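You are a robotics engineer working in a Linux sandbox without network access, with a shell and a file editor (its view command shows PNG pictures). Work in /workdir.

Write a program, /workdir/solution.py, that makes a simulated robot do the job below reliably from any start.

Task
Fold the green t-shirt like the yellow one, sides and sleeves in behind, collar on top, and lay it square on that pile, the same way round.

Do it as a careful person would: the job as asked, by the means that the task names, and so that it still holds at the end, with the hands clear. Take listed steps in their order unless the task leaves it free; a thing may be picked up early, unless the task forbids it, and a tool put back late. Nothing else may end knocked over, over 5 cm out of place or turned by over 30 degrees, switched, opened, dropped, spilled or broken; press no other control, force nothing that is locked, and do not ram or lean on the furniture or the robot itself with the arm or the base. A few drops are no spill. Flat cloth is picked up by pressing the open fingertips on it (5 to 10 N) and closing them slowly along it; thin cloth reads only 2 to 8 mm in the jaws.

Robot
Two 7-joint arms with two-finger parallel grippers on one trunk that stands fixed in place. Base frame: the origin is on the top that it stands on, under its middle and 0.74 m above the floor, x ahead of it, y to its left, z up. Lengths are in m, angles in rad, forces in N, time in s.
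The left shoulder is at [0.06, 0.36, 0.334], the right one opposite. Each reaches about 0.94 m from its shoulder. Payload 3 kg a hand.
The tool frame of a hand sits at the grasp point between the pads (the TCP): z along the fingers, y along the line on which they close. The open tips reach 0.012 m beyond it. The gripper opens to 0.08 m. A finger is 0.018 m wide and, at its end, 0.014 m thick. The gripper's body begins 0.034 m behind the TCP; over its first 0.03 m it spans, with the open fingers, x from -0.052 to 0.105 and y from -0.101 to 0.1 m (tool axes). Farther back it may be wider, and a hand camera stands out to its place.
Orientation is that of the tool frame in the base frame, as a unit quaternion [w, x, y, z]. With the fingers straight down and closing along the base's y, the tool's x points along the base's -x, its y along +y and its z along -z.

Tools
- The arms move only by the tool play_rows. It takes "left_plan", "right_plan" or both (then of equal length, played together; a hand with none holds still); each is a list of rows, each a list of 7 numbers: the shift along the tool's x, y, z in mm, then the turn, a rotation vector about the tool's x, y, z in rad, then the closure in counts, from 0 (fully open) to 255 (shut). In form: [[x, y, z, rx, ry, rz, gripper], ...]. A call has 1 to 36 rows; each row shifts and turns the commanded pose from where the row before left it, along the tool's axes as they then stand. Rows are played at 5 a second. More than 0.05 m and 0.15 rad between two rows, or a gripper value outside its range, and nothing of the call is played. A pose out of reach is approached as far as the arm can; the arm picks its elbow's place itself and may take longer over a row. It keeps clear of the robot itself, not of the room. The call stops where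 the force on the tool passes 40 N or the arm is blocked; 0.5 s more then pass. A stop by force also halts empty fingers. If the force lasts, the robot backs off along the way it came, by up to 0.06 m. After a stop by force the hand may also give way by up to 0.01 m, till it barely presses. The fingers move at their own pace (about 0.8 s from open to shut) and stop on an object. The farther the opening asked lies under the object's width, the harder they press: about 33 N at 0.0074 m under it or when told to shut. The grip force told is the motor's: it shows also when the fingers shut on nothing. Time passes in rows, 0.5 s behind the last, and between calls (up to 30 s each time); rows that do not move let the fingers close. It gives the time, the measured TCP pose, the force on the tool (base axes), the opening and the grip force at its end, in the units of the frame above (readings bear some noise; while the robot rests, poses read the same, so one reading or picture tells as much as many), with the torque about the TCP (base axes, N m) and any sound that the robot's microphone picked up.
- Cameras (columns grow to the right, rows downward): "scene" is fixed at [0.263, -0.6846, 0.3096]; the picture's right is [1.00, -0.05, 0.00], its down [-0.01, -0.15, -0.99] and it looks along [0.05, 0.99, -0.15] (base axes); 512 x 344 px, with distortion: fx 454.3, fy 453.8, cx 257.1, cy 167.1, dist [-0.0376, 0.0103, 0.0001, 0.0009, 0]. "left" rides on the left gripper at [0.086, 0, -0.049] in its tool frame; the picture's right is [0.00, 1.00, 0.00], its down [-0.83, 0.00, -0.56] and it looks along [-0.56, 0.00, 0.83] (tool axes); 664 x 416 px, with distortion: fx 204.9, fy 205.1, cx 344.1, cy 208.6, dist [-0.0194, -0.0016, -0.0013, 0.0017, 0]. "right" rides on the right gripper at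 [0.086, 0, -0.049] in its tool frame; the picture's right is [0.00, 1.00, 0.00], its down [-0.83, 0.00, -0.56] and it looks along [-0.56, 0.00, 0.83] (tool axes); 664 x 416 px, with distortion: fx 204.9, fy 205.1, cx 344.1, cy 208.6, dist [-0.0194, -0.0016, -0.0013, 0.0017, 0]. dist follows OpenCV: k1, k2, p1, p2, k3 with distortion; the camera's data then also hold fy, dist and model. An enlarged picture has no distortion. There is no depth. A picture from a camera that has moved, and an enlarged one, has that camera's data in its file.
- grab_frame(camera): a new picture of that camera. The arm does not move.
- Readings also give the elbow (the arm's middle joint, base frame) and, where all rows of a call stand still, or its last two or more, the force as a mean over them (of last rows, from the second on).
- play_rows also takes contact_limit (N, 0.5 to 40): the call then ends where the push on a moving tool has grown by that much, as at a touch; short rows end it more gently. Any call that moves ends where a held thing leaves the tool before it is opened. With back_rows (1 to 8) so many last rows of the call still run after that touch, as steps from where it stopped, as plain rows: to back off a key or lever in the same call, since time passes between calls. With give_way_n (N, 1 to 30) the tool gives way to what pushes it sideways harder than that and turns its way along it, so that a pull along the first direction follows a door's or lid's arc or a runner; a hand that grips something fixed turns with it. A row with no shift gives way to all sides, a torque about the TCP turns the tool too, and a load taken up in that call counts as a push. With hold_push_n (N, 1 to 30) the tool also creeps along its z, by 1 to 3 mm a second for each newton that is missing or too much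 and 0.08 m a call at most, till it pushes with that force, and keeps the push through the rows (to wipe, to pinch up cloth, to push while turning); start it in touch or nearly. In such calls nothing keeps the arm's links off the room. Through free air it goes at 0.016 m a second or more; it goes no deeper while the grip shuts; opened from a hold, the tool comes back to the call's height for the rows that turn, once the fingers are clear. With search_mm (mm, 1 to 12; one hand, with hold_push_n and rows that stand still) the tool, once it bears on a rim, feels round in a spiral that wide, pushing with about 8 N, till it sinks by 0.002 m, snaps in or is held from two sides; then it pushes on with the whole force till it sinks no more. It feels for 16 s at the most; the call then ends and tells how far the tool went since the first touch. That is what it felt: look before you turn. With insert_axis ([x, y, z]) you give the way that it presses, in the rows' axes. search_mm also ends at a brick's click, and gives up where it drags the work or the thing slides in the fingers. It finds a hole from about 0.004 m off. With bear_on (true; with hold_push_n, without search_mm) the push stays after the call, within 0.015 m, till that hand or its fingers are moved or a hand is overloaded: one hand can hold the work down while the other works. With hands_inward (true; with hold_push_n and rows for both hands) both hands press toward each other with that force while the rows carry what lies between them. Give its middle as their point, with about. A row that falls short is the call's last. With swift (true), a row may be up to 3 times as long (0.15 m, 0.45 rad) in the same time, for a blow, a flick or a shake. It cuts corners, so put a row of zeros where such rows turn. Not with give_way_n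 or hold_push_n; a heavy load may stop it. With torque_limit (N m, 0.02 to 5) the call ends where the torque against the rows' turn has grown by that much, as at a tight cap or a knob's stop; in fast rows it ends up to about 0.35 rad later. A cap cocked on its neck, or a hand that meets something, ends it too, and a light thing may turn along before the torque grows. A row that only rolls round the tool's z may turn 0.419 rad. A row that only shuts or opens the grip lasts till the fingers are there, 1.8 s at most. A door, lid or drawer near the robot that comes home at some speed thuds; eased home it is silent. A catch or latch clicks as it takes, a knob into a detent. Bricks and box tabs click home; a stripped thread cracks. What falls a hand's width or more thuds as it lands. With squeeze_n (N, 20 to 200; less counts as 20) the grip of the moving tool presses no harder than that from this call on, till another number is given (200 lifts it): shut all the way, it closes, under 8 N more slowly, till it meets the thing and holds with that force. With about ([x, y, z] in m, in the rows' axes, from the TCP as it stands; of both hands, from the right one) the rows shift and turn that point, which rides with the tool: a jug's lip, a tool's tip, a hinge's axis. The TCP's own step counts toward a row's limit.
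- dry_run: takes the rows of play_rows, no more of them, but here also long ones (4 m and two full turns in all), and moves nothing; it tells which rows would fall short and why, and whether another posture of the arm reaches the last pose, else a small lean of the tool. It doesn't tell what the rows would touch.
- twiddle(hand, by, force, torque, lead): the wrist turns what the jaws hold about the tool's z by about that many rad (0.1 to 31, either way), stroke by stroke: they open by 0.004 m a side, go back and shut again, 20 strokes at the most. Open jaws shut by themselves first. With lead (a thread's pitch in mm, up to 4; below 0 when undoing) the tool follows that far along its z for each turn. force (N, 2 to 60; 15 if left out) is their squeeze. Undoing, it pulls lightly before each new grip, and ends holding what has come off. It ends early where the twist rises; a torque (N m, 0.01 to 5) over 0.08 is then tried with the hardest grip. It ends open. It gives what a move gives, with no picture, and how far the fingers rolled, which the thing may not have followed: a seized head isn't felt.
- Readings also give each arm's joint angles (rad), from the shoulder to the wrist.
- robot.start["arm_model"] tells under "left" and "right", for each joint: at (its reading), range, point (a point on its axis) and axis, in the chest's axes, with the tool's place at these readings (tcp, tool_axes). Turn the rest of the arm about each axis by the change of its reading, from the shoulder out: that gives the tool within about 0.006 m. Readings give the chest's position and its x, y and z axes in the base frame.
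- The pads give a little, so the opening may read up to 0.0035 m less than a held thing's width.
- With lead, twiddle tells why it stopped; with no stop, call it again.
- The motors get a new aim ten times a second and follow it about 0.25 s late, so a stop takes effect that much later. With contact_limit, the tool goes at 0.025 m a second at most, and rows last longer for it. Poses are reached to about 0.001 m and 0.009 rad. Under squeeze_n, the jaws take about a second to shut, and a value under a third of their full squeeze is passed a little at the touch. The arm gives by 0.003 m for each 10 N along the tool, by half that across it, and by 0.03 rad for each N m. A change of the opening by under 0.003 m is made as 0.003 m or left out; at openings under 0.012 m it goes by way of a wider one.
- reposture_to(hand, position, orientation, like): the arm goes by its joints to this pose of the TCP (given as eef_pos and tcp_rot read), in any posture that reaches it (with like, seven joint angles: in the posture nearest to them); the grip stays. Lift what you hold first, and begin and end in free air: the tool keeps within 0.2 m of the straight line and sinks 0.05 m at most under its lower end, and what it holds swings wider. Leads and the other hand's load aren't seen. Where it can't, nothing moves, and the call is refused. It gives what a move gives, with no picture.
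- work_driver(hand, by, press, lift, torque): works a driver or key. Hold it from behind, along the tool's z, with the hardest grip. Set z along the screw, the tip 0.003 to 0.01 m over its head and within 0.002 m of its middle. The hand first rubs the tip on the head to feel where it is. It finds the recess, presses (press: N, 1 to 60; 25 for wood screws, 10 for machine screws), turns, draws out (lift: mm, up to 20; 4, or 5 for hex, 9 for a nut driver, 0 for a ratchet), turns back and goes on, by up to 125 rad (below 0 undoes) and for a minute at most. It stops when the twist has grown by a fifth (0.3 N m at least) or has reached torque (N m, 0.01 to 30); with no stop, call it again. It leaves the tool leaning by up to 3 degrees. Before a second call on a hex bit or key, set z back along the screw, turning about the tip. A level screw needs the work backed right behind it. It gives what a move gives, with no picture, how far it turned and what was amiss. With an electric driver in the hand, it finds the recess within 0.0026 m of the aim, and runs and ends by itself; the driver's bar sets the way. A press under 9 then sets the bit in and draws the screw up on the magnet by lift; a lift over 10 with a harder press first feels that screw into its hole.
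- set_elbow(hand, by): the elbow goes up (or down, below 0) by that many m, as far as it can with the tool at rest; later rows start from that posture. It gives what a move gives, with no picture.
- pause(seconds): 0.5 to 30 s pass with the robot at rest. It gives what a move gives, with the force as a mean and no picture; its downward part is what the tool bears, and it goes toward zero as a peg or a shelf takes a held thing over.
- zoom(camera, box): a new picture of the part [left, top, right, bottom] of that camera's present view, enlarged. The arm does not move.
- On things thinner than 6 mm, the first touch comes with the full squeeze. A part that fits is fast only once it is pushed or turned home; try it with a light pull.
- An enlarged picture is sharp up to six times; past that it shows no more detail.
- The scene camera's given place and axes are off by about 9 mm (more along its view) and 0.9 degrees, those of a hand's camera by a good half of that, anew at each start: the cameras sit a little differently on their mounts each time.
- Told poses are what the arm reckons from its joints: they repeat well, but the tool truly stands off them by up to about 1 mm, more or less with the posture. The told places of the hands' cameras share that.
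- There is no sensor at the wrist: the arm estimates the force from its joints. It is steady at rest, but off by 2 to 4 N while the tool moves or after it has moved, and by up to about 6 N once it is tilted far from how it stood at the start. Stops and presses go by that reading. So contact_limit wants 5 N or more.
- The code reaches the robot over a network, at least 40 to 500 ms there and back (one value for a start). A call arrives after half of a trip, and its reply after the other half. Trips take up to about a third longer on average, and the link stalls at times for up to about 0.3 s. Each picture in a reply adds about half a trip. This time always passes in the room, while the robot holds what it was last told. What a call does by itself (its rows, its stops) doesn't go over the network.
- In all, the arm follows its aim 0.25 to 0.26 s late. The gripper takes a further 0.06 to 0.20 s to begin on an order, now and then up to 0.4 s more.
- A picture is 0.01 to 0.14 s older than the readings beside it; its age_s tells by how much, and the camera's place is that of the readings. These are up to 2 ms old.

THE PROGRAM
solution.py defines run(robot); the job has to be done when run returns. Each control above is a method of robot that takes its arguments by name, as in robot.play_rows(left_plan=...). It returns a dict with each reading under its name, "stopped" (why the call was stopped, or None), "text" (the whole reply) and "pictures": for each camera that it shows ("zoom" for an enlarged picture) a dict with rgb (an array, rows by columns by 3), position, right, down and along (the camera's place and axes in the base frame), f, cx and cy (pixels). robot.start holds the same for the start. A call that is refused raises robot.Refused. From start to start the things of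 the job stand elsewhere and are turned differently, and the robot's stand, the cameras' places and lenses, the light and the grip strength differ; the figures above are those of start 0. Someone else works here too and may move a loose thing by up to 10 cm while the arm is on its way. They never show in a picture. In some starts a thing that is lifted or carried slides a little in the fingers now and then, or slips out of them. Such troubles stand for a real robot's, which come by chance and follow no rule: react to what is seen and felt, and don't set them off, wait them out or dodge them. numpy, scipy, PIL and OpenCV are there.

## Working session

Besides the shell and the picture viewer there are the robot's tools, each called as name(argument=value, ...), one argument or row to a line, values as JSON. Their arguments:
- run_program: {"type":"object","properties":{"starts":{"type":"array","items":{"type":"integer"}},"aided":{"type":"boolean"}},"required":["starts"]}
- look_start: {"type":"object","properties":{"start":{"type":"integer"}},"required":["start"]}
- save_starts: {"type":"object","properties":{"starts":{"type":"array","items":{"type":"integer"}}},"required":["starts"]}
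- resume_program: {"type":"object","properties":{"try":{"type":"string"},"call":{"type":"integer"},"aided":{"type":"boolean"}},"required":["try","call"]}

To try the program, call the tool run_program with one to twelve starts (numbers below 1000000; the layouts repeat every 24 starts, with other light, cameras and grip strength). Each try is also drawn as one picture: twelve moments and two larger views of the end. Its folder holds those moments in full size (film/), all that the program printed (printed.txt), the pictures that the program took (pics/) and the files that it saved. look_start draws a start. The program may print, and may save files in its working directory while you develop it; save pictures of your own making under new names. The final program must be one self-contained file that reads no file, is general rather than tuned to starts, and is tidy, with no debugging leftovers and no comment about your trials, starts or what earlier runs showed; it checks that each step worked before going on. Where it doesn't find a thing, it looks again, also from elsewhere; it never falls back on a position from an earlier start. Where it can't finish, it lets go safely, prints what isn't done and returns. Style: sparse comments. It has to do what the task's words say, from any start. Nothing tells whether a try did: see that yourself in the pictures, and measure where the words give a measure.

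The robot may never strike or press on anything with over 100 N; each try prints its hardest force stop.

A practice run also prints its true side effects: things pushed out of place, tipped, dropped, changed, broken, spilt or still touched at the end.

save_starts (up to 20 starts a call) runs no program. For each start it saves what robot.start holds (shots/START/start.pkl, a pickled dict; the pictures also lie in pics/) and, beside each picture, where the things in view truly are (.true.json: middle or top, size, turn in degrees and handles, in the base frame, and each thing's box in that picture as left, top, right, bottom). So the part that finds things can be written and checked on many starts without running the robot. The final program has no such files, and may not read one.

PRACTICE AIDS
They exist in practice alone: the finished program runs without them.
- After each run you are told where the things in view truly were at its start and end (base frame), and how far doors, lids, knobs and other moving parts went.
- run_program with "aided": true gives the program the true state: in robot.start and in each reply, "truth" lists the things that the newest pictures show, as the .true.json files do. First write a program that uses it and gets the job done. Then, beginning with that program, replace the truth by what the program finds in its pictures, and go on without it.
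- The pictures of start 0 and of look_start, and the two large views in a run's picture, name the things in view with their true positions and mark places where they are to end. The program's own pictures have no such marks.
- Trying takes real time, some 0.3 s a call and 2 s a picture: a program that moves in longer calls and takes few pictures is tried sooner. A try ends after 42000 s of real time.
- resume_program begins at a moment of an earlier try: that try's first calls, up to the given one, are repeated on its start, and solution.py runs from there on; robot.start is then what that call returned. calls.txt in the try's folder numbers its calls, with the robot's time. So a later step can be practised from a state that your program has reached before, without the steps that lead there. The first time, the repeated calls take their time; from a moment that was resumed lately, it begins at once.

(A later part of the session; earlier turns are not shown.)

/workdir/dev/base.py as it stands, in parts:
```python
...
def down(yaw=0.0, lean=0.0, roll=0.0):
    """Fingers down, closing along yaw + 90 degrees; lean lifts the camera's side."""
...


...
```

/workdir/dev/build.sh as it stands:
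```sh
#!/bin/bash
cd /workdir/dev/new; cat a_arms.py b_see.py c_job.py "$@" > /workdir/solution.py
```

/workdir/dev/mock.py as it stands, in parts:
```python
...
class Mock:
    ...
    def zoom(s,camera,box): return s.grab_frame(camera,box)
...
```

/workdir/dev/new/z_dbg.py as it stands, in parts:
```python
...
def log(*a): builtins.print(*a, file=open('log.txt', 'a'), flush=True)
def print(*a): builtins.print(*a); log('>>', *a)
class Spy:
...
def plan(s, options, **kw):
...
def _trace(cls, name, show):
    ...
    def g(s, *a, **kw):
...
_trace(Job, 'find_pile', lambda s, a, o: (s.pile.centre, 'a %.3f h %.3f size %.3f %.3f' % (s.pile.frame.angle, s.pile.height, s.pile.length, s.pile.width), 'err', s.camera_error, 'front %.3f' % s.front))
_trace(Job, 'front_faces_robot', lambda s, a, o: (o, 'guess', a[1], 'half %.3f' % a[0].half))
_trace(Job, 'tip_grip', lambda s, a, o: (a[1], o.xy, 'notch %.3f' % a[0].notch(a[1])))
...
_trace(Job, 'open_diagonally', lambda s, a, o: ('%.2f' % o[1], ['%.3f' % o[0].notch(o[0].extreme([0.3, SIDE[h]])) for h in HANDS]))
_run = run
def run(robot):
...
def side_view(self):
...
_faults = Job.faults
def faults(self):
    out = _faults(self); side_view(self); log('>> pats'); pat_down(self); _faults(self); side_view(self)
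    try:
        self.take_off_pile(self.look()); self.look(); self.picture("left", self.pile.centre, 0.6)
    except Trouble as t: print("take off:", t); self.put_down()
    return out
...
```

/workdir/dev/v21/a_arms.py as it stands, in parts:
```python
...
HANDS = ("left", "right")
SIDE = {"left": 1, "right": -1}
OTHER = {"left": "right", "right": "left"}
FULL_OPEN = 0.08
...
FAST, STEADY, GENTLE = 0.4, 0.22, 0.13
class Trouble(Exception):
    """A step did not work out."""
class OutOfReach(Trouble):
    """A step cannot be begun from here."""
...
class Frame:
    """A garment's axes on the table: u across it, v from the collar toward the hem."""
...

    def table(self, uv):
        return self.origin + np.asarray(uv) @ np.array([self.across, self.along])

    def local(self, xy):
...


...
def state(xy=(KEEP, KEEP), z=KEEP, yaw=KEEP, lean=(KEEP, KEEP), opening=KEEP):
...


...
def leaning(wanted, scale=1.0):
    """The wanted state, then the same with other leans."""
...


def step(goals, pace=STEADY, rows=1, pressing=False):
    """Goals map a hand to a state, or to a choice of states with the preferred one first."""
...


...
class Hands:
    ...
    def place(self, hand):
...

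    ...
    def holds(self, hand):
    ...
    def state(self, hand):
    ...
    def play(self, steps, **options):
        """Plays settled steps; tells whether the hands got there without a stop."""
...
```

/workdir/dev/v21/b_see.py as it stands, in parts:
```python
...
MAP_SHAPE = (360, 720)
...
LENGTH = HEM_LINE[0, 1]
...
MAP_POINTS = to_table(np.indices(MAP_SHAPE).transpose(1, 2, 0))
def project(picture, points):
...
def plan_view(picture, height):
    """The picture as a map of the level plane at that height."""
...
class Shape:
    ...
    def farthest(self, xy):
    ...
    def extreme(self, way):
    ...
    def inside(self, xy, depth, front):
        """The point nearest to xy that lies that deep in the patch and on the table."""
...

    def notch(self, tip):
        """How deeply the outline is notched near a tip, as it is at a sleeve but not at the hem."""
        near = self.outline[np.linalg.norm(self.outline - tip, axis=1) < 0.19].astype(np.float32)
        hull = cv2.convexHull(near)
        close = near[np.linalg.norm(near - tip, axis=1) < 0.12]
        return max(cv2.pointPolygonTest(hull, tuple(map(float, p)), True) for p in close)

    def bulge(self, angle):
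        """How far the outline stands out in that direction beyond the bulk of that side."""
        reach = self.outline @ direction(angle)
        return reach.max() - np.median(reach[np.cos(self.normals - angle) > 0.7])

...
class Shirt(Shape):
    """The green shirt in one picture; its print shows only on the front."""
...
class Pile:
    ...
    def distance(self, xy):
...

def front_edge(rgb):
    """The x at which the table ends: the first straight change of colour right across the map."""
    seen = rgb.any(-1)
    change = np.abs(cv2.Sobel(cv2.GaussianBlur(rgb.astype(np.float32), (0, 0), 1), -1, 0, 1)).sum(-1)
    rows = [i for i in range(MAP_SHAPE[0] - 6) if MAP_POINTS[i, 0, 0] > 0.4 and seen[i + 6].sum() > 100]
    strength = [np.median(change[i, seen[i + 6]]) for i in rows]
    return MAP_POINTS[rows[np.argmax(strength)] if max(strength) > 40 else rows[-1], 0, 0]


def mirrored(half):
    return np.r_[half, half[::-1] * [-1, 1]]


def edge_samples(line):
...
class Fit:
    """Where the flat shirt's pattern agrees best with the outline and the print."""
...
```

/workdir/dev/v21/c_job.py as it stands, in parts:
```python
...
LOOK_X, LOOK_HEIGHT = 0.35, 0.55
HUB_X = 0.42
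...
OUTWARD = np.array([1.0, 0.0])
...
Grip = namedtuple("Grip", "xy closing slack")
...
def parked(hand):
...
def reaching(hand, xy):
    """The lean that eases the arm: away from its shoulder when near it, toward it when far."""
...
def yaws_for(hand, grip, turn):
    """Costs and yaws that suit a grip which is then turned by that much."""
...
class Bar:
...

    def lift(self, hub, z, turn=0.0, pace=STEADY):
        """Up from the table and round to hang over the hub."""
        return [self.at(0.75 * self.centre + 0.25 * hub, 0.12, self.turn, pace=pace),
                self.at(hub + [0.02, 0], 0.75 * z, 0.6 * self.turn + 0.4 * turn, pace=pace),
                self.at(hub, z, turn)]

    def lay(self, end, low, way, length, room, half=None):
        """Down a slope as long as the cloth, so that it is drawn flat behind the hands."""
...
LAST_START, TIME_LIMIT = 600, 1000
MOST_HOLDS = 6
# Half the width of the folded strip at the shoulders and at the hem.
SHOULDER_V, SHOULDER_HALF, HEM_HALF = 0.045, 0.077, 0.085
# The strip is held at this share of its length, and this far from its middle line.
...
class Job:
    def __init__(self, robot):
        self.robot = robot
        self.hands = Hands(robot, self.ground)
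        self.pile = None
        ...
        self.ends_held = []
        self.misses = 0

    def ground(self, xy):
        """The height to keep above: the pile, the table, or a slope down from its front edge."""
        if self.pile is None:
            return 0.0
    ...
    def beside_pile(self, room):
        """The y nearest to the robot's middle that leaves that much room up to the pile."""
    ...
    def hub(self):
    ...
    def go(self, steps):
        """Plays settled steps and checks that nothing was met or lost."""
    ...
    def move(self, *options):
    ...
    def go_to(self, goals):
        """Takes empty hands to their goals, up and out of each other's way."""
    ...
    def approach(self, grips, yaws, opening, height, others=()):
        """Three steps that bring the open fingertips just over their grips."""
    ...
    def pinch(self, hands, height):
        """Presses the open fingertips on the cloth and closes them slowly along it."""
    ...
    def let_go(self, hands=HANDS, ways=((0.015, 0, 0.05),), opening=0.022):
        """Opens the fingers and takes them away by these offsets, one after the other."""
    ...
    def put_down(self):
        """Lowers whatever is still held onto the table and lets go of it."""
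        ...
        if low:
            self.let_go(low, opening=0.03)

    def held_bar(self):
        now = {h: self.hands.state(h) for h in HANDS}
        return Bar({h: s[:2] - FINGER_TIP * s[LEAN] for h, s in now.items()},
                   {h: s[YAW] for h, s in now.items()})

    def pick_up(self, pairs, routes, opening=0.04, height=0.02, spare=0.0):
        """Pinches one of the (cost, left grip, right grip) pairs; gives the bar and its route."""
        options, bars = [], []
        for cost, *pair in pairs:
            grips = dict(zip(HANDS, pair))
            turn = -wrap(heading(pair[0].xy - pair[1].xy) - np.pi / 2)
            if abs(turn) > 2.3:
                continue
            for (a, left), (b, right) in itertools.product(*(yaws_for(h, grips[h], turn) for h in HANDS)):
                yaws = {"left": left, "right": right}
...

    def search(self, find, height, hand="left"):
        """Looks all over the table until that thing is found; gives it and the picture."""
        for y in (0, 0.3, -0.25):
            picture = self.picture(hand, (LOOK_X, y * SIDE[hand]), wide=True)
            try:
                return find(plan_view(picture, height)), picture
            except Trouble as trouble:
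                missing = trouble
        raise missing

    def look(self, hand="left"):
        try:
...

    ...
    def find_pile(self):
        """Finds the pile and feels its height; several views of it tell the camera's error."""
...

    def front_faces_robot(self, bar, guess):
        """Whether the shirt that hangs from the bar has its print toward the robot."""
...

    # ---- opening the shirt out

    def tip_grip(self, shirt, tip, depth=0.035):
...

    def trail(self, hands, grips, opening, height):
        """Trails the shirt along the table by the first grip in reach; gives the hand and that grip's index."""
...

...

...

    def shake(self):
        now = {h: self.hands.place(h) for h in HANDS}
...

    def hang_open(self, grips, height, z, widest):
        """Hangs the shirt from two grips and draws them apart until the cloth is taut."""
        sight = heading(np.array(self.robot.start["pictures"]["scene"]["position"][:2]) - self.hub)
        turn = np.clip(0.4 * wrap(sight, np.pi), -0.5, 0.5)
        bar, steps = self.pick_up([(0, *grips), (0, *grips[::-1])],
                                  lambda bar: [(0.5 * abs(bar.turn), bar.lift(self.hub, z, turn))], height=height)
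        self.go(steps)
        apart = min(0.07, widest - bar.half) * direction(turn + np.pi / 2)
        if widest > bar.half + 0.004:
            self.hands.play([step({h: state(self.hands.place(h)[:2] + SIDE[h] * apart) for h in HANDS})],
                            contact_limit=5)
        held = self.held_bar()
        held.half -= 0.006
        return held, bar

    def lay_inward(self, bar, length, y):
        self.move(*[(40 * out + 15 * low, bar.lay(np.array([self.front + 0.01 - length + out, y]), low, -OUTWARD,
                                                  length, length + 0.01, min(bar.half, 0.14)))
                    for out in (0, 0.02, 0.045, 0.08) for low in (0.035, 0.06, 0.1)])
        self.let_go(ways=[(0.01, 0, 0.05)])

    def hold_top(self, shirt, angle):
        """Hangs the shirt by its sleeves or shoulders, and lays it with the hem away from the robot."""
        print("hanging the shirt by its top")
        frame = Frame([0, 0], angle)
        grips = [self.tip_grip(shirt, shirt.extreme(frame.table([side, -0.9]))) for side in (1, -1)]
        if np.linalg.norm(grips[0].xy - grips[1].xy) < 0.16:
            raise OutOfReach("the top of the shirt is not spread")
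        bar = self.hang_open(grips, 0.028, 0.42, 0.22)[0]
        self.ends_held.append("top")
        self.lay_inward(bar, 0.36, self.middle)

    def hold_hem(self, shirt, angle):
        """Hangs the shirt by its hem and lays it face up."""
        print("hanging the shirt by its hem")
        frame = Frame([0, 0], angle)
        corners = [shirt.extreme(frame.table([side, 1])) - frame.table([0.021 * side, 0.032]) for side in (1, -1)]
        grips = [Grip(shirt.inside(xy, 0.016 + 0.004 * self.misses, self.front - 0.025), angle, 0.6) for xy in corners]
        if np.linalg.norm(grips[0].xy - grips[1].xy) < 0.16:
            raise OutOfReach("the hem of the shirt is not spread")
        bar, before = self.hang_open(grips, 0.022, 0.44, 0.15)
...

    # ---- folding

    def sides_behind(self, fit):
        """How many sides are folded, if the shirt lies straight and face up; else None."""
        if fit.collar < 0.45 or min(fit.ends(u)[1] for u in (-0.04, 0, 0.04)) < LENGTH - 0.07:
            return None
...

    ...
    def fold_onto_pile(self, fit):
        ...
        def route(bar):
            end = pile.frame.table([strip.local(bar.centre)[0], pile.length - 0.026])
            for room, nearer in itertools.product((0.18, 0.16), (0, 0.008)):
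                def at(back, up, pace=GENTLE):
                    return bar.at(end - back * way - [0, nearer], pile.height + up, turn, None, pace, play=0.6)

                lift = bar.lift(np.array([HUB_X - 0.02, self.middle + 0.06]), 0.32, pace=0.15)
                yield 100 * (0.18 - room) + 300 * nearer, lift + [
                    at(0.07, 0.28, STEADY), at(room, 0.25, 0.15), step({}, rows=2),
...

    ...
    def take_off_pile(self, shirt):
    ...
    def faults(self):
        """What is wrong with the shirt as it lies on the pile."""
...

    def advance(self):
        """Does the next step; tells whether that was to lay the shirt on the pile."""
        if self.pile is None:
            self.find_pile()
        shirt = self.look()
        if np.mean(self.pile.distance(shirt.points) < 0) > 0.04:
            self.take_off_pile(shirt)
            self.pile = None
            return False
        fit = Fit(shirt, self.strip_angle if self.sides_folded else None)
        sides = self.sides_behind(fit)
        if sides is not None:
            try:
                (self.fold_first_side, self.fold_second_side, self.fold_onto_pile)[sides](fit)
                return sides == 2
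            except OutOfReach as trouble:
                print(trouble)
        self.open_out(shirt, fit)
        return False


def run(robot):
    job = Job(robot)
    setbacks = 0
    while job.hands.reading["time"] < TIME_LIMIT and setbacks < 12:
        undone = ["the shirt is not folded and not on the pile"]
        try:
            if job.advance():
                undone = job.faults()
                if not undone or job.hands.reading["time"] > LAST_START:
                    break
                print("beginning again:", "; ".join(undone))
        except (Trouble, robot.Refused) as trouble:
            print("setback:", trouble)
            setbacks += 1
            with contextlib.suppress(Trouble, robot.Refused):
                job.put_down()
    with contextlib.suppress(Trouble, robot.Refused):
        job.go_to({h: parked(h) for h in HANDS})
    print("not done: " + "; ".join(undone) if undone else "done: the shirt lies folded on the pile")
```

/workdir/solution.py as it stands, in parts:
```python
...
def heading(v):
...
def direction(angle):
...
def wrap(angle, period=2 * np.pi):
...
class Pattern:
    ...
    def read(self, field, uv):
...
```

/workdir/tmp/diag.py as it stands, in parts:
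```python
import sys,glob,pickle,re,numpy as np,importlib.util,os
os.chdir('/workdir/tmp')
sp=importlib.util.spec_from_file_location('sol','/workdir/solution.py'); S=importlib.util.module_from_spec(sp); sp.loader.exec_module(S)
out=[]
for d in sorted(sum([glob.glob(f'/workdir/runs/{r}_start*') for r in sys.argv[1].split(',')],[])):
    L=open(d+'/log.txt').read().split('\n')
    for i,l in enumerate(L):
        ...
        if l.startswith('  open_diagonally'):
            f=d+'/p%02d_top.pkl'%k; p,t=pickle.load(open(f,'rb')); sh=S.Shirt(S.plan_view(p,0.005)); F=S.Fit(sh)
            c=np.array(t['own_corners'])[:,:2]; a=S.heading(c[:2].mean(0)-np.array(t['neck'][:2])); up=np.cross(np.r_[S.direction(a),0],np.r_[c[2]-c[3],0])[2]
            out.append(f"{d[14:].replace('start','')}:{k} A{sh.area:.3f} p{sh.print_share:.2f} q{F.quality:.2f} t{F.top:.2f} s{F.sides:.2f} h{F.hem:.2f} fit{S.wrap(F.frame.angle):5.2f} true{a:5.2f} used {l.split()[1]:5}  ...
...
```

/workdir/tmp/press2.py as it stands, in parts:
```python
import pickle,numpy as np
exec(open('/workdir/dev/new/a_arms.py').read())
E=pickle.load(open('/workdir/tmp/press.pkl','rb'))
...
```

```bash
cd /workdir; cat > tmp/after.py <<'E'
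import sys,glob,pickle,re,numpy as np,importlib.util,os
os.chdir('/workdir/tmp')
sp=importlib.util.spec_from_file_location('sol','/workdir/solution.py'); S=importlib.util.module_from_spec(sp); sp.loader.exec_module(S)
out={'top':[],'hem':[]}
for d in sorted(sum([glob.glob(f'/workdir/runs/{r}_start*') for r in sys.argv[1].split(',')],[])):
    L=open(d+'/log.txt').read().split('\n'); ph=None
    for i,l in enumerate(L):
        if l.startswith('pic') and ' top' in l: k=int(l.split()[1])
        if l.startswith('>>'): ph=l.split()[-1] if 'hanging' in l else None
        if l.startswith('  fit') and ph:
            p,t=pickle.load(open(d+'/p%02d_top.pkl'%k,'rb'))
            c=np.array(t['own_corners'])[:,:2]; a=S.heading(c[:2].mean(0)-np.array(t['neck'][:2])); cr=lambda v:np.cross(np.r_[S.direction(a),0],np.r_[v,0])[2]
            m=re.match(r'  fit (.*) \[.*\] (\S+) len (\S+)',l); fa=S.wrap(float(m[2]))
            out[ph].append(f"{d[15:].replace('start','')}:{k} {m[1].replace('0.','.')} a{fa:.1f}/{a:.1f} sl{cr(c[2]-c[3]):.2f} hm{cr(c[0]-c[1]):.2f}".replace('0.','.')); ph=None
for k,v in out.items():
    print('after',k)
    for i in range(0,len(v),2): print(' | '.join(x.ljust(68) for x in v[i:i+2]))
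E
python3 tmp/after.py 020,021
```

```text
after top
20_11:8 A.109 p.10 q.58 t.01 s.96 h.95 c.00 a-.1/-.1 sl.35 hm-.29    | 20_12:8 A.109 p.11 q.60 t.06 s.95 h.95 c.00 a-.0/-.1 sl.30 hm-.31   
20_13:8 A.109 p.06 q.61 t.08 s.96 h.96 c.00 a-.1/-.1 sl.34 hm-.31    | 20_14:8 A.108 p.00 q.53 t.04 s.88 h.93 c.00 a-.1/-.1 sl.32 hm-.31   
20_15:8 A.143 p1.14 q.20 t.29 s.54 h.85 c.39 a.0/.0 sl.38 hm-.31     | 20_16:8 A.112 p.00 q.53 t.05 s.90 h.97 c.00 a.0/.1 sl-.36 hm.31     
20_16:11 A.097 p.00 q.54 t.00 s.92 h.97 c.00 a.1/.1 sl-.32 hm.31     | 20_5:8 A.114 p.48 q.49 t.11 s.69 h.94 c.00 a.0/-.1 sl.31 hm-.32     
20_6:8 A.109 p.00 q.46 t.04 s.80 h.97 c.00 a.0/-.0 sl.31 hm-.31      | 20_7:8 A.111 p.40 q.63 t.12 s.90 h.84 c.00 a-.1/-.1 sl.33 hm-.31    
20_8:8 A.109 p.00 q.54 t.04 s.90 h.95 c.00 a.0/.1 sl-.34 hm.32       | 20_8:11 A.098 p.00 q.53 t.00 s.90 h.96 c.00 a.0/.1 sl-.33 hm.32     
21_17:8 A.114 p.00 q.55 t.01 s.88 h.93 c.00 a-.0/.1 sl-.39 hm.29     | 21_18:8 A.085 p.47 q.32 t.03 s.22 h.74 c.00 a1.6/1.3 sl.20 hm-.12   
21_18:15 A.106 p.00 q.54 t.01 s.85 h.93 c.00 a1.5/1.6 sl-.25 hm.15   | 21_19:8 A.103 p.00 q.59 t.01 s.90 h.95 c.00 a.0/.1 sl-.37 hm.31     
21_20:8 A.108 p.00 q.54 t.01 s.93 h.95 c.00 a-.1/-.1 sl.34 hm-.32    | 21_21:8 A.130 p.00 q.57 t.91 s.56 h.74 c.00 a1.8/1.8 sl-.44 hm.23   
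21_21:13 A.123 p1.05 q.84 t.46 s.94 h.88 c.51 a.0/.0 sl.30 hm-.28    | 21_23:9 A.090 p.00 q.54 t.00 s.87 h.96 c.00 a-.1/.0 sl-.34 hm.32    
21_24:8 A.111 p.00 q.61 t.11 s.94 h.96 c.00 a.2/.3 sl-.31 hm.32      | 21_29:8 A.108 p.36 q.61 t.12 s.88 h.87 c.00 a-.1/-.2 sl.34 hm-.32   
21_31:11 A.124 p.00 q.45 t.82 s.61 h.26 c.00 a1.9/2.0 sl-.40 hm.21   | 21_31:12 A.120 p.00 q.65 t.11 s.97 h.97 c.00 a.1/.2 sl-.36 hm.31    
21_33:8 A.091 p.00 q.51 t.00 s.76 h.96 c.00 a.0/.2 sl-.38 hm.27      | 21_33:11 A.084 p.00 q.53 t.00 s.80 h.98 c.00 a.0/.1 sl-.32 hm.31    
21_33:14 A.083 p.00 q.53 t.00 s.81 h.97 c.00 a.0/.1 sl-.33 hm.31     | 21_38:8 A.088 p1.00 q.64 t.12 s.60 h.00 c.26 a-.2/-.3 sl.40 hm-.29  
21_40:8 A.102 p.00 q.57 t.00 s.93 h.92 c.00 a.0/.1 sl-.36 hm.31     
after hem
20_11:10 A.131 p1.17 q.94 t.90 s.88 h.82 c.86 a.0/.0 sl.33 hm-.29    | 20_12:10 A.135 p1.15 q1.01 t.95 s.80 h.98 c.85 a.0/.0 sl.34 hm-.31  
20_13:10 A.134 p1.20 q1.04 t.90 s.91 h.92 c.84 a.0/.0 sl.33 hm-.31   | 20_14:10 A.140 p1.21 q.87 t.89 s.69 h.93 c.83 a.0/.0 sl.34 hm-.32   
20_14:12 A.131 p1.20 q.71 t.95 s.70 h.18 c.82 a.0/.0 sl.33 hm-.31    | 20_15:10 A.154 p1.22 q.44 t.78 s.50 h.61 c.87 a.0/-.0 sl.38 hm-.29  
20_15:12 A.149 p1.21 q.47 t.84 s.49 h.62 c.82 a-.0/-.1 sl.36 hm-.28  | 20_16:10 A.134 p1.18 q.90 t.93 s.83 h.38 c.90 a-3.1/3.1 sl.46 hm-.31
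20_16:13 A.124 p1.17 q.78 t.96 s.73 h.00 c.90 a3.1/3.1 sl.42 hm-.31  | 20_5:10 A.147 p1.29 q.37 t.43 s.53 h.83 c.77 a.0/-.0 sl.32 hm-.32   
20_6:10 A.142 p1.24 q.74 t.77 s.61 h.96 c.83 a.0/.0 sl.33 hm-.32     | 20_7:10 A.136 p1.20 q.99 t.95 s.77 h.99 c.87 a.0/-.0 sl.31 hm-.29   
20_8:10 A.129 p1.17 q.82 t.94 s.72 h.01 c.89 a3.1/3.1 sl.46 hm-.31   | 20_8:13 A.133 p1.18 q.93 t.79 s.82 h.57 c.88 a3.1/3.0 sl.45 hm-.32  
21_17:10 A.124 p1.22 q.80 t.64 s.81 h.17 c.89 a3.1/3.1 sl.43 hm-.30  | 21_18:10 A.099 p1.02 q.17 t.09 s.35 h.17 c.25 a-2.8/3.1 sl.22 hm-.12
21_19:10 A.123 p1.16 q.82 t.79 s.77 h.00 c.94 a3.1/3.0 sl.47 hm-.30  | 21_20:10 A.134 p1.14 q.93 t.93 s.72 h.85 c.91 a.0/-.0 sl.37 hm-.32  
21_21:10 A.109 p1.17 q.75 t.23 s.46 h.81 c.71 a.1/-.0 sl.28 hm-.23   | 21_21:12 A.106 p1.17 q.64 t.63 s.55 h.00 c.62 a.2/.0 sl.30 hm-.22   
21_23:11 A.120 p1.13 q.86 t.95 s.69 h.00 c.91 a3.1/3.1 sl.47 hm-.32  | 21_24:10 A.122 p1.10 q.75 t.77 s.75 h.00 c.83 a-3.1/-3.1 sl.38 hm-.31
21_29:10 A.130 p1.11 q1.05 t.89 s.89 h.84 c.96 a-.0/-.0 sl.36 hm-.32 | 21_31:14 A.131 p1.10 q.87 t.76 s.90 h.56 c.92 a-3.1/-3.1 sl.46 hm-.31
21_33:10 A.100 p.93 q.72 t.86 s.52 h.00 c.80 a3.1/3.0 sl.39 hm-.30   | 21_33:13 A.109 p1.10 q.65 t.18 s.70 h.00 c.34 a-3.0/-3.0 sl.40 hm-.29
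21_33:16 A.112 p1.12 q.65 t.35 s.64 h.00 c.39 a-3.0/-3.1 sl.41 hm-.31 | 21_40:10 A.123 p1.17 q.87 t.92 s.76 h.00 c.89 a-3.1/-3.1 sl.47 hm-.30
```

```bash
cd /workdir/dev/new; python3 - <<'E'
import re
def sub(path, a, b):
    s=open(path).read(); assert s.count(a)==1,(path,a[:60],s.count(a)); open(path,'w').write(s.replace(a,b))
def between(path, a, b, new):
    s=open(path).read(); i=s.index(a); j=s.index(b,i); open(path,'w').write(s[:i]+new+s[j:])
B,C='b_see.py','c_job.py'
between(B,'    def notch(self, tip):','    def bulge(','''    def sleeves(self):
        """The tip beside the outline's deepest notch, as a sleeve's is beside its armpit, if there is one."""
        hull = cv2.convexHull(self.outline.astype(np.float32))
        depths = [cv2.pointPolygonTest(hull, tuple(map(float, p)), True) for p in self.outline]
        armpit = self.outline[np.argmax(depths)]
        return [min(hull[:, 0], key=lambda p: np.linalg.norm(p - armpit))] if max(depths) > 0.015 else []

''')
between(B,'def front_edge(rgb):','def mirrored(','''def front_edge(rgb):
    """The x at which the table ends: the first strong change of colour right across the map."""
    seen = rgb.any(-1)
    change = np.abs(cv2.Sobel(cv2.GaussianBlur(rgb.astype(np.float32), (0, 0), 1), -1, 0, 1)).sum(-1)
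    change = ndimage.maximum_filter1d(change, 5, axis=0)
    rows = [i for i in range(MAP_SHAPE[0] - 6) if MAP_POINTS[i, 0, 0] > 0.4 and seen[i + 6].sum() > 100]
    strength = np.array([np.median(change[i, seen[i + 6]]) for i in rows])
    if strength.max() < 60:
        raise Trouble("the table's front edge is not in view")
    return MAP_POINTS[rows[np.argmax(strength > 0.7 * strength.max())] + 3, 0, 0]


''')
between(C,'    def search(self, find','    def look(','''    def search(self, find, height, hand="left"):
        """Looks all over the table until that thing is found; gives it and the picture."""
        for y in (0, 0.3, -0.25):
            try:
                picture = self.picture(hand, (LOOK_X, y * SIDE[hand]), wide=True)
                return find(plan_view(picture, height)), picture
            except (Trouble, self.robot.Refused) as trouble:
                missing = trouble
        raise missing

''')
between(C,'    def front_faces_robot(','    # ---- opening the shirt out','')
between(C,'    def trail(self','    def shake(','''    def trail(self, choices, opening, height):
        """Trails the shirt along the table by one of the (cost, hand, grip) choices; gives the hand."""
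        def at(hand, y, z, pace):
            xy = (0.38, self.middle + SIDE[hand] * y)
            return step({hand: leaning(state(xy, z, -0.5 * SIDE[hand], (0, 0), 0))}, pace)

        options, takers = [], []
        for (cost, hand, grip), back in itertools.product(choices, (0.23, 0.19, 0.15)):
            other = OTHER[hand]
            for extra, yaw in yaws_for(hand, grip, 0):
                up = state(0.8 * grip.xy + 0.2 * self.hub, 0.15, yaw, (0, 0), 0)
                steps = self.approach({hand: grip}, {hand: yaw}, opening, height, [other]) + [
                    step({hand: leaning(up), other: leaning(parked(other))}), at(hand, 0.11 - back, 0.5, 0.3),
                    {**at(hand, -back, 0.51, STEADY), other: leaning(parked(other))}, step({}, rows=2),
                    at(hand, 0.135 - back / 2, 0.26, 0.28), at(hand, 0.26, 0.05, 0.28)]
                options.append((cost + extra + 50 * (0.23 - back), steps))
                takers.append(hand)
        index, steps = self.hands.plan(options)
        self.go(steps[:3])
        self.pinch([takers[index]], height)
        self.go(steps[3:])
        return takers[index]

    def draw_out(self, shirt, frame, sides):
        """Takes the farthest tip, time and again, until a sleeve and the opposite hem corner are held."""
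        print("drawing the shirt out by its tips")
        tip = shirt.farthest(shirt.centre)
        tips = [tip, shirt.farthest(tip), shirt.extreme(OUTWARD)]
        if shirt.area > HEAP_AREA:
            choices = [(15 * n + 70 * (side * frame.local(tip)[0] < 0), hand, self.tip_grip(shirt, tip))
                       for n, tip in enumerate(shirt.sleeves() + tips) for hand, side in zip(HANDS, sides)]
        else:
            choices = [(30 * n + 15 * (hand == "left"), hand, self.tip_grip(shirt, tip))
                       for n, tip in enumerate(tips) for hand in HANDS]
        hand = self.trail(choices, 0.06, 0.045)
        for enough in (0.44, 0.425, 0.39, 0):
            shirt = self.look(OTHER[hand])
            held = self.hands.place(hand)[:2]
            tip = shirt.farthest(held)
            grip = self.tip_grip(shirt, tip)
            if np.linalg.norm(tip - held) > enough:
                break
            self.let_go([hand], opening=0.04)
            hand = self.trail([(0, OTHER[hand], grip)], 0.045, 0.03)
        free = OTHER[hand]
        self.move(*[(cost, self.approach({free: grip}, {free: yaw}, 0.045, 0.03))
                    for cost, yaw in yaws_for(free, grip, 0)])
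        self.pinch([free], 0.03)

    def open_diagonally(self):
        """Shakes the shirt out from its held diagonal and lays it down."""
        bar = self.held_bar()
        bar.half -= 0.006
        end = np.array([self.front - 0.058, self.middle])
        lift = bar.lift(self.hub, 0.36)
        steps = self.hands.plan([(20 * (0.29 - room), lift + bar.lay(end, 0.035, OUTWARD, 0.31, room))
                                 for room in (0.29, 0.26, 0.23, 0.19)])[1]
        self.go(steps[:3])
        self.shake()
        self.go(steps[3:])
        self.let_go(opening=0.04)

''')
between(C,'    def hang_open(','    # ---- folding','''    def hang_open(self, grips, height, z, widest):
        """Hangs the shirt from a left and a right grip and draws them apart until the cloth is taut."""
        if np.linalg.norm(grips[0].xy - grips[1].xy) < 0.16:
            raise OutOfReach("that end of the shirt is not spread")
        bar, steps = self.pick_up([(0, *grips)], lambda bar: [(0, bar.lift(self.hub, z))], height=height)
        self.go(steps)
        apart = [0, min(0.07, widest - bar.half)]
        if widest > bar.half + 0.004:
            self.hands.play([step({h: state(self.hands.place(h)[:2] + SIDE[h] * np.array(apart)) for h in HANDS})],
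                            contact_limit=5)
        held = self.held_bar()
        held.half -= 0.006
        return held

    def hold_top(self, shirt, frame, sides):
        """Hangs the shirt by its sleeves or shoulders, and lays it with the hem away from the robot."""
        grips = [self.tip_grip(shirt, shirt.extreme(frame.table([side, -0.9]) - frame.origin)) for side in sides]
        bar = self.hang_open(grips, 0.028, 0.42, 0.22)
        print("hanging the shirt by its top")
        self.ends_held.append("top")
        self.move(*[(40 * out + 15 * low, bar.lay(np.array([self.front - 0.35 + out, self.middle]), low, -OUTWARD,
                                                  0.36, 0.37, min(bar.half, 0.14)))
                    for out in (0, 0.02, 0.045, 0.08) for low in (0.035, 0.06, 0.1)])
        self.let_go(ways=[(0.01, 0, 0.05)])

    def hold_hem(self, shirt, frame, sides):
        """Hangs the shirt by its hem, and lays it with the collar toward the robot."""
        frame = Frame([0, 0], frame.angle)
        corners = [shirt.extreme(frame.table([side, 1])) - frame.table([0.021 * side, 0.032]) for side in sides]
        grips = [Grip(shirt.inside(xy, 0.016 + 0.004 * self.misses, self.front - 0.025), frame.angle, 0.6)
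                 for xy in corners]
        bar = self.hang_open(grips, 0.022, 0.44, 0.15)
        print("hanging the shirt by its hem")
        self.ends_held.append("hem")
        end = np.array([self.front - 0.025, self.beside_pile(0.275)])
        self.move(*[(30 * (0.375 - room), bar.lay(end, 0.024, OUTWARD, 0.385, room))
                    for room in (0.375, 0.36, 0.345, 0.325, 0.3)])
        self.let_go()

    def open_out(self, shirt, fit):
        """One more step toward a flat shirt: hanging it by one end lets the other fall open."""
        last = self.ends_held[-1] if self.ends_held else None
        # The sides that the left and the right hand must take for the shirt to come down face up.
        # Laid by its top it is face up, though the collar may hang over the print.
        sides = (1, -1) if shirt.print_share > 0.15 or last == "top" else (-1, 1)
        merits = {self.hold_top: fit.top + 0.1 + 0.45 * (last == "hem")}
        if fit.sides > 0.48 and (last != "hem" or fit.collar > 0.45):
            merits[self.hold_hem] = fit.hem + 0.5 * fit.sides + 0.3 * (last == "top")
        if shirt.area > HEAP_AREA and len(self.ends_held) < MOST_HOLDS and not self.sides_folded:
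            for hold in sorted(merits, key=merits.get, reverse=True):
                try:
                    if merits[hold] > 0.75:
                        return hold(shirt, fit.frame, sides)
                except OutOfReach:
                    if any(self.hands.holds(h) for h in HANDS):
                        raise
        self.sides_folded, self.ends_held = 0, []
        self.draw_out(shirt, fit.frame, sides)
        self.open_diagonally()

''')
sub(C,'MOST_HOLDS = 6\n','MOST_HOLDS = 5\nHEAP_AREA = 0.055\n')
sub(C,'''# Half the width of the folded strip at the shoulders and at the hem.
SHOULDER_V, SHOULDER_HALF, HEM_HALF = 0.045, 0.077, 0.085''','''# Half the width of the folded strip at the shoulders, which widen again as it hangs, and at the hem.
SHOULDER_V, SHOULDER_HALF, HEM_HALF = 0.045, 0.072, 0.087''')
sub(C,'< LENGTH - 0.07:','< LENGTH - 0.045:')
sub(C,'''    def lift(self, hub, z, turn=0.0, pace=STEADY):
        """Up from the table and round to hang over the hub."""
        return [self.at(0.75 * self.centre + 0.25 * hub, 0.12, self.turn, pace=pace),
                self.at(hub + [0.02, 0], 0.75 * z, 0.6 * self.turn + 0.4 * turn, pace=pace),
                self.at(hub, z, turn)]''','''    def lift(self, hub, z):
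        """Up from the table and round to hang over the hub."""
        return [self.at(0.75 * self.centre + 0.25 * hub, 0.12, self.turn),
                self.at(hub + [0.02, 0], 0.75 * z, 0.6 * self.turn), self.at(hub, z)]''')
sub(C,'''                lift = bar.lift(np.array([HUB_X - 0.02, self.middle + 0.06]), 0.32, pace=0.15)
                yield''','''                yield''')
sub(C,'''            end = pile.frame.table([strip.local(bar.centre)[0], pile.length - 0.026])
''','''            end = pile.frame.table([strip.local(bar.centre)[0], pile.length - 0.026])
            # The ends leave the table before the turn, which would drag the folded sides open.
            lift = [bar.at(bar.centre, z, bar.turn, pace=0.15) for z in (0.12, 0.25)] + [
                bar.at(self.hub + [0, 0.03], 0.29, bar.turn / 2), bar.at(self.hub + [-0.02, 0.06], 0.32)]
''')
sub(C,'''opening=0.03)

    def shirt_on_pile''','''opening=0.03)
        self.laid = True
        self.pat_down()

    def pat_down(self):
        """Smooths the folded shirt with the open fingertips, from its fold toward its collar."""
        def at(v, up):
            xy = self.pile.frame.table([0, v])
            return state(xy, self.pile.height + up, self.pile.frame.angle, reaching("left", xy) * OUTWARD, FULL_OPEN)

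        self.go_to({"left": at(0.2, 0.1), "right": parked("right")})
        self.move((0, [s for v in (0.2, 0.15, 0.1) for s in (
            step({"left": at(v, 0.07)}), step({"left": at(v, 0.024)}, 0.1),
            step({}, rows=2), step({"left": at(v, 0.07)}))]))

    def shirt_on_pile''')
s=open(C).read(); i=s.index('    def advance(self):')
open(C,'w').write(s[:i]+'''    def advance(self):
        """Looks how things stand and does the next step; tells whether there is more to do."""
        if self.laid:
            self.laid = False
            self.undone = self.faults()
            return bool(self.undone) and self.hands.reading["time"] < LAST_START
        self.undone = ["the shirt is not folded and not on the pile"]
        if self.pile is None:
            self.find_pile()
        shirt = self.look()
        if np.mean(self.pile.distance(shirt.points) < 0) > 0.04:
            self.take_off_pile(shirt)
            self.pile = None
            return True
        fit = Fit(shirt, self.strip_angle if self.sides_folded else None)
        sides = self.sides_behind(fit)
        if sides is not None:
            with contextlib.suppress(OutOfReach):
                (self.fold_first_side, self.fold_second_side, self.fold_onto_pile)[sides](fit)
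                return True
        if not self.laid:
            self.open_out(shirt, fit)
        return True


def run(robot):
    job = Job(robot)
    setbacks = 0
    while (job.laid or job.hands.reading["time"] < TIME_LIMIT) and setbacks < MOST_SETBACKS:
        try:
            if not job.advance():
                break
        except (Trouble, robot.Refused) as trouble:
            print("setback:", trouble)
            setbacks += 1
            with contextlib.suppress(Trouble, robot.Refused):
                job.put_down()
    with contextlib.suppress(Trouble, robot.Refused):
        job.go_to({h: parked(h) for h in HANDS})
    print("not done: " + "; ".join(job.undone) if job.undone else "done: the shirt lies folded on the pile")
''')
sub(C,'MOST_HOLDS = 5\n','MOST_HOLDS, MOST_SETBACKS = 5, 12\n')
sub(C,'        self.misses = 0\n\n    def ground','        self.misses = 0\n        self.laid = False\n        self.undone = []\n\n    def ground')
E
cat /workdir/dev/mock.py
```

```text
import sys,os,pickle,importlib.util,time
import numpy as np,cv2
from scipy.spatial.transform import Rotation as Rot
class Static:
    def __init__(s,seed):
        s.poly=np.array([[0.19,0.2],[0.49,0.2],[0.49,-0.08],[0.55,-0.07],[0.58,-0.17],[0.49,-0.21],[0.19,-0.21],[0.10,-0.17],[0.13,-0.07],[0.19,-0.08]])
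    def advance(s,dt,tools): pass
    def width(s,h): return 0.004
    def floor(s,p,R,w): return 0.004
    def force(s,h): return np.zeros(3)
    def draw(s,im,proj): cv2.fillPoly(im,[proj(np.c_[s.poly,np.full(len(s.poly),0.004)]).astype(np.int32)],(45,125,65))
    def truth(s): return {'name':'green t-shirt','own_corners':[[*s.poly[i],0] for i in(0,1,4,7)],'neck':[0.34,-0.22,0],'lies_open':1}
def pile_y(start): return 0.535 if start%24==7 else 0.335 if start%24 in(9,11,13,17,21) else 0.435
class Refused(Exception): pass
def tostate(S,p,R):
    up=R.apply([0,0,-1]); lean=np.arccos(np.clip(up[2],-1,1))*S.unit(up[:2]); u=Rot.from_rotvec([lean[1],-lean[0],0])*R
    return np.r_[p,S.heading(u.apply([-1,0,0])),lean,0]
class Mock:
    Refused=Refused
    def __init__(s,S,start,cloth):
        s.S=S; d=pickle.load(open(f'/workdir/shots/{start%24}/start.pkl','rb')); s.d=d; s.cloth=cloth
        s.M={h:S.ArmModel(d['arm_model'][h],np.array(d['chest position']),S.SIDE[h]) for h in S.HANDS}
        s.q={h:np.array(d[h+'_joint angles']) for h in S.HANDS}; s.w={h:0.08 for h in S.HANDS}; s.t=0; s.np=0
        if os.environ.get('STATE'):
            r=pickle.load(open(os.environ['STATE'],'rb'))
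            for h in S.HANDS:
                s.q[h]=np.array(r[h+'_joint angles']); s.w[h]=r[h+'_grip_width']
        s.dy=pile_y(start)-0.435; s.err=np.random.default_rng(start).normal(size=3)*[0.005,0.005,0.008]; s.cpu=time.process_time(); s.pressed=set()
        s.start=dict(s.read(),arm_model=d['arm_model']); s.start['pictures']={c:s.render(c) for c in('scene','left','right')}
    def pose(s,h):
        p,R,_,_=s.M[h].forward(s.q[h][None]); return p[0],Rot.from_matrix(R[0])
    def read(s,stopped=None):
        r={'time':s.t,'stopped':stopped,'text':stopped or '','pictures':{},'chest position':s.d['chest position'],'truth':[s.cloth.truth()]}
        for h in s.q:
            p,R=s.pose(h); r[h+'_eef_pos']=p.tolist(); r[h+'_tcp_rot']=np.roll(R.as_quat(),1).tolist(); r[h+'_joint angles']=s.q[h].tolist()
            r[h+'_grip_width']=max(s.w[h],s.cloth.width(h)) if s.w[h]<0.002 else s.w[h]; r[h+'_grasp_force']=25 if s.w[h]<0.002 else 0; r[h+'_ft_force']=(s.cloth.force(h)+[0,0,7.0*(h in s.pressed)]).tolist()
        return r
    def tick(s,dt):
        s.t+=dt; s.cloth.advance(dt,{h:(*s.pose(h),s.w[h]) for h in s.q})
    def goto(s,h,p,R): s.q[h]=s.M[h].follow(s.q[h][None],tostate(s.S,p,R)[None,None])[0,-1]
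    def play_rows(s,left_plan=None,right_plan=None,swift=False,hold_push_n=None,contact_limit=None,**kw):
        plans={h:np.array(p) for h,p in(('left',left_plan),('right',right_plan)) if p is not None}
        n={len(p) for p in plans.values()}; assert len(n)==1; n=n.pop(); assert 1<=n<=36
        assert not(swift and hold_push_n)
        k=3 if swift else 1
        for p in plans.values():
            assert np.linalg.norm(p[:,:3],axis=1).max()<=50*k+1e-6 and np.linalg.norm(p[:,3:6],axis=1).max()<=0.15*k+1e-6 and p[:,6].min()>=0 and p[:,6].max()<=255
        cur={h:s.pose(h) for h in plans}; stopped=None
        s.pressed=set(plans) if hold_push_n else set()
        if hold_push_n:
            for h in plans:
                p,R=cur[h]; z=R.apply([0,0,1]); drop=min(0.08,(p[2]-0.012-s.cloth.floor(p,R,s.w[h]))/-z[2]); cur[h]=(p+z*drop,R); s.goto(h,*cur[h])
            s.tick(1.0)
        f0={h:s.cloth.force(h) for h in plans}
        for i in range(n):
            sub=max(2,int(max(np.linalg.norm(p[i,:3]) for p in plans.values())/2.5)) if contact_limit else 2
            for j in range(1,sub+1):
                for h,p in plans.items():
                    s.goto(h,cur[h][0]+cur[h][1].apply(p[i,:3])/1000*j/sub,cur[h][1]*Rot.from_rotvec(p[i,3:6]*j/sub))
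                    s.w[h]+=np.clip(0.08*(1-p[i,6]/255)-s.w[h],-0.01,0.01)
                s.tick(0.1)
                if contact_limit and any(np.linalg.norm(s.cloth.force(h)-f0[h])>contact_limit or s.pose(h)[0][2]-0.012<s.cloth.floor(*s.pose(h),s.w[h]) for h in plans): stopped='touch'; break
            if stopped: break
            for h,p in plans.items(): cur[h]=(cur[h][0]+cur[h][1].apply(p[i,:3])/1000,cur[h][1]*Rot.from_rotvec(p[i,3:6]))
        for j in range(8):
            for h,p in plans.items(): s.w[h]+=np.clip(0.08*(1-p[i,6]/255)-s.w[h],-0.01,0.01)
            s.tick(0.1)
        return s.read(stopped)
    def pause(s,seconds): s.tick(seconds); return s.read()
    def reposture_to(s,hand,position,orientation,like=None):
        if like is not None: s.q[hand]=np.array(like,float)
        for k in range(10): s.goto(hand,np.array(position),Rot.from_quat(np.roll(orientation,-1)))
        s.tick(3); return s.read()
    def render(s,c,box=None):
        pic={k:v for k,v in s.d['pictures'][c].items() if k not in('dist','fy','rgb')}; H,W=s.d['pictures'][c]['rgb'].shape[:2]
        if c!='scene':
            p,R=s.pose(c); pic.update(position=p+R.apply([0.086,0,-0.049]),right=R.apply([0,1,0]),down=R.apply([-0.8287,0,-0.5597]),along=R.apply([-0.5597,0,0.8287]))
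        if box is not None:
            k=min(W/(box[2]-box[0]),H/(box[3]-box[1])); cx,cy=(box[0]+box[2])/2,(box[1]+box[3])/2
            pic.update(f=pic['f']*k,cx=W/2+(pic['cx']-cx)*k,cy=H/2+(pic['cy']-cy)*k)
        told=dict(pic)
        if c=='left': pic['position']=pic['position']+s.err[0]*pic['right']+s.err[1]*pic["down"]+s.err[2]*pic["along"]
        im=np.full((H,W,3),(190,180,175),np.uint8); proj=lambda P:s.S.project(pic,np.asarray(P,float))
        def rect(x0,x1,y0,y1,z,col):
            v,u=np.indices((H,W)); d=((u-pic['cx'])/pic['f'])[...,None]*pic['right']+((v-pic['cy'])/pic['f'])[...,None]*pic['down']+pic['along']
            t=(z-pic['position'][2])/np.minimum(d[...,2],-1e-6); P=pic['position']+d*t[...,None]
            im[(P[...,0]>x0)&(P[...,0]<x1)&(P[...,1]>y0+s.dy)&(P[...,1]<y1+s.dy)]=col
        rect(-0.2,0.52,-0.73,0.81,0,(112,88,150)); rect(0.205,0.434,0.348,0.537,0.02,(170,160,150)); rect(0.217,0.434,0.34,0.529,0.042,(205,150,50))
        rect(0.205,0.22,0.38,0.39,0.042,(170,120,40)); rect(0.205,0.22,0.48,0.49,0.042,(170,120,40)); rect(0.25,0.27,0.39,0.48,0.042,(170,120,40))
        s.cloth.draw(im,proj,pic) if hasattr(s.cloth,'x') else s.cloth.draw(im,proj)
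        told['rgb']=im; return told
    def grab_frame(s,camera,box=None):
        s.tick(0.4); r=s.read(); p=s.render(camera,box); r['pictures']={camera if box is None else 'zoom':p}
        s.np+=1; os.makedirs('pics',exist_ok=True); cv2.imwrite(f'pics/{s.np:03d}_{camera}.png',p['rgb'][:,:,::-1]); return r
    def zoom(s,camera,box): return s.grab_frame(camera,box)
if __name__=='__main__':
    import shutil
    for start in map(int,sys.argv[2:]):
        d=f'/workdir/runs/m_start{start}'; shutil.rmtree(d,ignore_errors=True); os.makedirs(d); os.chdir(d)
        sp=importlib.util.spec_from_file_location('sol','/workdir/solution.py'); S=importlib.util.module_from_spec(sp); sp.loader.exec_module(S)
        if sys.argv[1]=='static': cloth=Static(start)
        else:
            sys.path.insert(0,'/workdir/dev'); import cloth as C; cloth=C.Cloth(start,sys.argv[1],(0.32,pile_y(start)))
        m=Mock(S,start,cloth); t=time.time(); S.run(m); print('start',start,'sim %.0f real %.0f'%(m.t,time.time()-t),cloth.report() if hasattr(cloth,'report') else '')
```

```bash
cd /workdir/dev/new; python3 - <<'E'
def sub(path, a, b):
    s=open(path).read(); assert s.count(a)==1,(path,a[:60],s.count(a)); open(path,'w').write(s.replace(a,b))
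def between(path, a, b, new):
    s=open(path).read(); i=s.index(a); j=s.index(b,i); open(path,'w').write(s[:i]+new+s[j:])
A,B,C,Z='a_arms.py','b_see.py','c_job.py','z_dbg.py'
sub(A,'''    def table(self, uv):
        return self.origin + np.asarray(uv) @ np.array([self.across, self.along])
''','''    def way(self, uv):
        return np.asarray(uv) @ np.array([self.across, self.along])

    def table(self, uv):
        return self.origin + self.way(uv)
''')
sub(C,'shirt.extreme(frame.table([side, -0.9]) - frame.origin)','shirt.extreme(frame.way([side, -0.9]))')
sub(C,'''        frame = Frame([0, 0], frame.angle)
        corners = [shirt.extreme(frame.table([side, 1])) - frame.table([0.021 * side, 0.032]) for side in sides]''','''        corners = [shirt.extreme(frame.way([side, 1])) - frame.way([0.021 * side, 0.032]) for side in sides]''')
sub(C,'''    def faults(self):
        """What is wrong with the shirt as it lies on the pile."""
        pile = self.pile
        rgb = self.shirt_on_pile(pile.centre)
        shirt = Shirt(rgb)''','''    def faults(self, rgb):
        """What is wrong with the shirt as it lies on the pile."""
        pile, shirt = self.pile, Shirt(rgb)''')
sub(C,'''            self.laid = False
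            self.undone = self.faults()''','''            rgb = self.shirt_on_pile(self.pile.centre)
            self.laid = False
            self.undone = self.faults(rgb)''')
sub(C,'''        apart = [0, min(0.07, widest - bar.half)]
        if widest > bar.half + 0.004:
            self.hands.play([step({h: state(self.hands.place(h)[:2] + SIDE[h] * np.array(apart)) for h in HANDS})],
''','''        apart = min(0.07, widest - bar.half)
        if apart > 0.004:
            self.hands.play([step({h: state(self.hands.place(h)[:2] + [0, SIDE[h] * apart]) for h in HANDS})],
''')
between(Z,"_trace(Job, 'front_faces_robot'","_run = run","""_trace(Job, 'trail', lambda s, a, o: (o, [(c, h[0], np.round(g.xy, 2).tolist()) for c, h, g in sorted(a[0], key=lambda c: c[0])[:3]]))
""")
s=open(Z).read(); i=s.index('def pat_down(self)')
open(Z,'w').write(s[:i]+'''def side_view(self, at, r=75):
    u, v = project(self.robot.start["pictures"]["scene"], np.array(at))
    u, v = np.clip(u, r + 1, 510 - r), np.clip(v, 2 * r // 3 + 1, 342 - 2 * r // 3)
    self.robot.zoom(camera="scene", box=[int(u - r), int(v - 2 * r // 3), int(u + r), int(v + 2 * r // 3)])
_faults = Job.faults
def faults(self, rgb):
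    out = _faults(self, rgb); side_view(self, np.r_[self.pile.centre, 0.06]); return out
Job.faults = faults
_pat = Job.pat_down
def pat_down(self):
    _faults(self, self.shirt_on_pile(self.pile.centre)); log('>> pats'); _pat(self)
Job.pat_down = pat_down
_go = Job.go
def go(self, steps):
    if self.sides_folded == 2 and not self.laid and len(steps) == 10 and START % 2:
        for part in (steps[:2], steps[2:4], steps[4:7]):
            _go(self, part); side_view(self, (self.hands.place('left') + self.hands.place('right')) / 2 - [0, 0, 0.1], 150 if len(part) == 2 else 100)
        return _go(self, steps[7:])
    _go(self, steps)
Job.go = go
_trail = Job.trail
def trail(self, choices, *a):
    if START in LEFT_FIRST and self.hands.reading['time'] < 60 and len(choices) > 1:
        choices = [(c + 25 * (h == 'right'), h, g) for c, h, g in choices]
    return _trail(self, choices, *a)
Job.trail = trail
LEFT_FIRST = (26, 28, 35)
LAST_START, TIME_LIMIT = 0, 330
''')
E
cat > /workdir/dev/build.sh <<'E'
#!/bin/bash
cd /workdir/dev/new
if [ $# -gt 0 ]; then cat a_arms.py b_see.py c_job.py "$@"; else cat a_arms.py b_see.py c_job.py | grep -v 'print("edges"'; fi > /workdir/solution.py
E
cd /workdir; dev/build.sh z_dbg.py; time dev/mocks.sh near:0 far:1 down:2 hemfar:3 heap:4 near:7 near:9 near:11
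```

```text
== far:1: first;second;pile;2 edges [-0.    -0.028 -0.007  0.006] size [-0.014 -0.029] collar 0.002 0.00 23 bulges [0.005 0.003 0.005] angle -0.059;not done: it is not square on the pile; it is not the size of the others; its collar is not in the middle on top;start 1 sim 107 real 14 ;
  find_pile [0.321 0.435] a 0.000 h 0.046 size 0.232 0.196 err [-0.004 -0.001  0.008] front 0.518
   infeasible:  repos 1
== near:0: top;hem;top;hem;top;4 tips;not done: the shirt is not folded and not on the pile;start 0 sim 376 real 41 ;
  find_pile [0.321 0.434] a 0.000 h 0.046 size 0.234 0.196 err [ 0.001 -0.001  0.012] front 0.518
   infeasible:  repos 4
== down:2: hem;top;hem;top;hem;2 tips;top;hem;not done: the shirt is not folded and not on the pile;start 2 sim 337 real 38 ;
  find_pile [0.321 0.435] a 0.001 h 0.046 size 0.230 0.194 err [ 0.003 -0.001  0.001] front 0.520
   infeasible:  repos 4
== hemfar:3: 3 tips;top;hem;top;hem;top;tips;not done: the shirt is not folded and not on the pile;start 3 sim 400 real 40 ;
  find_pile [0.321 0.435] a 0.000 h 0.046 size 0.230 0.196 err [ 0.013 -0.011  0.009] front 0.520
   infeasible:  repos 4
== heap:4: tips;top;hem;top;hem;top;2 tips;not done: the shirt is not folded and not on the pile;start 4 sim 349 real 37 ;
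  find_pile [0.322 0.434] a 0.000 h 0.046 size 0.236 0.200 err [0.001 0.004 0.021] front 0.518
   infeasible:  repos 2
== near:9: first;second;pile;2 edges [-0.01  -0.022 -0.004  0.002] size [-0.021 -0.027] collar 0.001 0.00 0 bulges [0.003 0.006 0.004] angle 0.048;not done: it is not square on the pile; it is not the size of the others; its collar is not in the middle on top;start 9 sim 109 real 12 ;
  find_pile [0.321 0.334] a 0.000 h 0.046 size 0.224 0.188 err [-0.001  0.004 -0.006] front 0.516
   infeasible:  repos 2
== near:7: top;hem;top;hem;top;3 tips;not done: the shirt is not folded and not on the pile;start 7 sim 366 real 40 ;
  find_pile [0.322 0.535] a -0.000 h 0.046 size 0.228 0.194 err [-0.001 -0.001  0.003] front 0.520
   infeasible:  repos 3
== near:11: tips;top;tips;top;3 tips;not done: the shirt is not folded and not on the pile;start 11 sim 385 real 36 ;
  find_pile [0.323 0.334] a 0.002 h 0.046 size 0.236 0.198 err [-0.008 -0.     0.018] front 0.520
   infeasible:  repos 1
real	2m20.795s
user	4m11.673s
sys	0m9.609s
```

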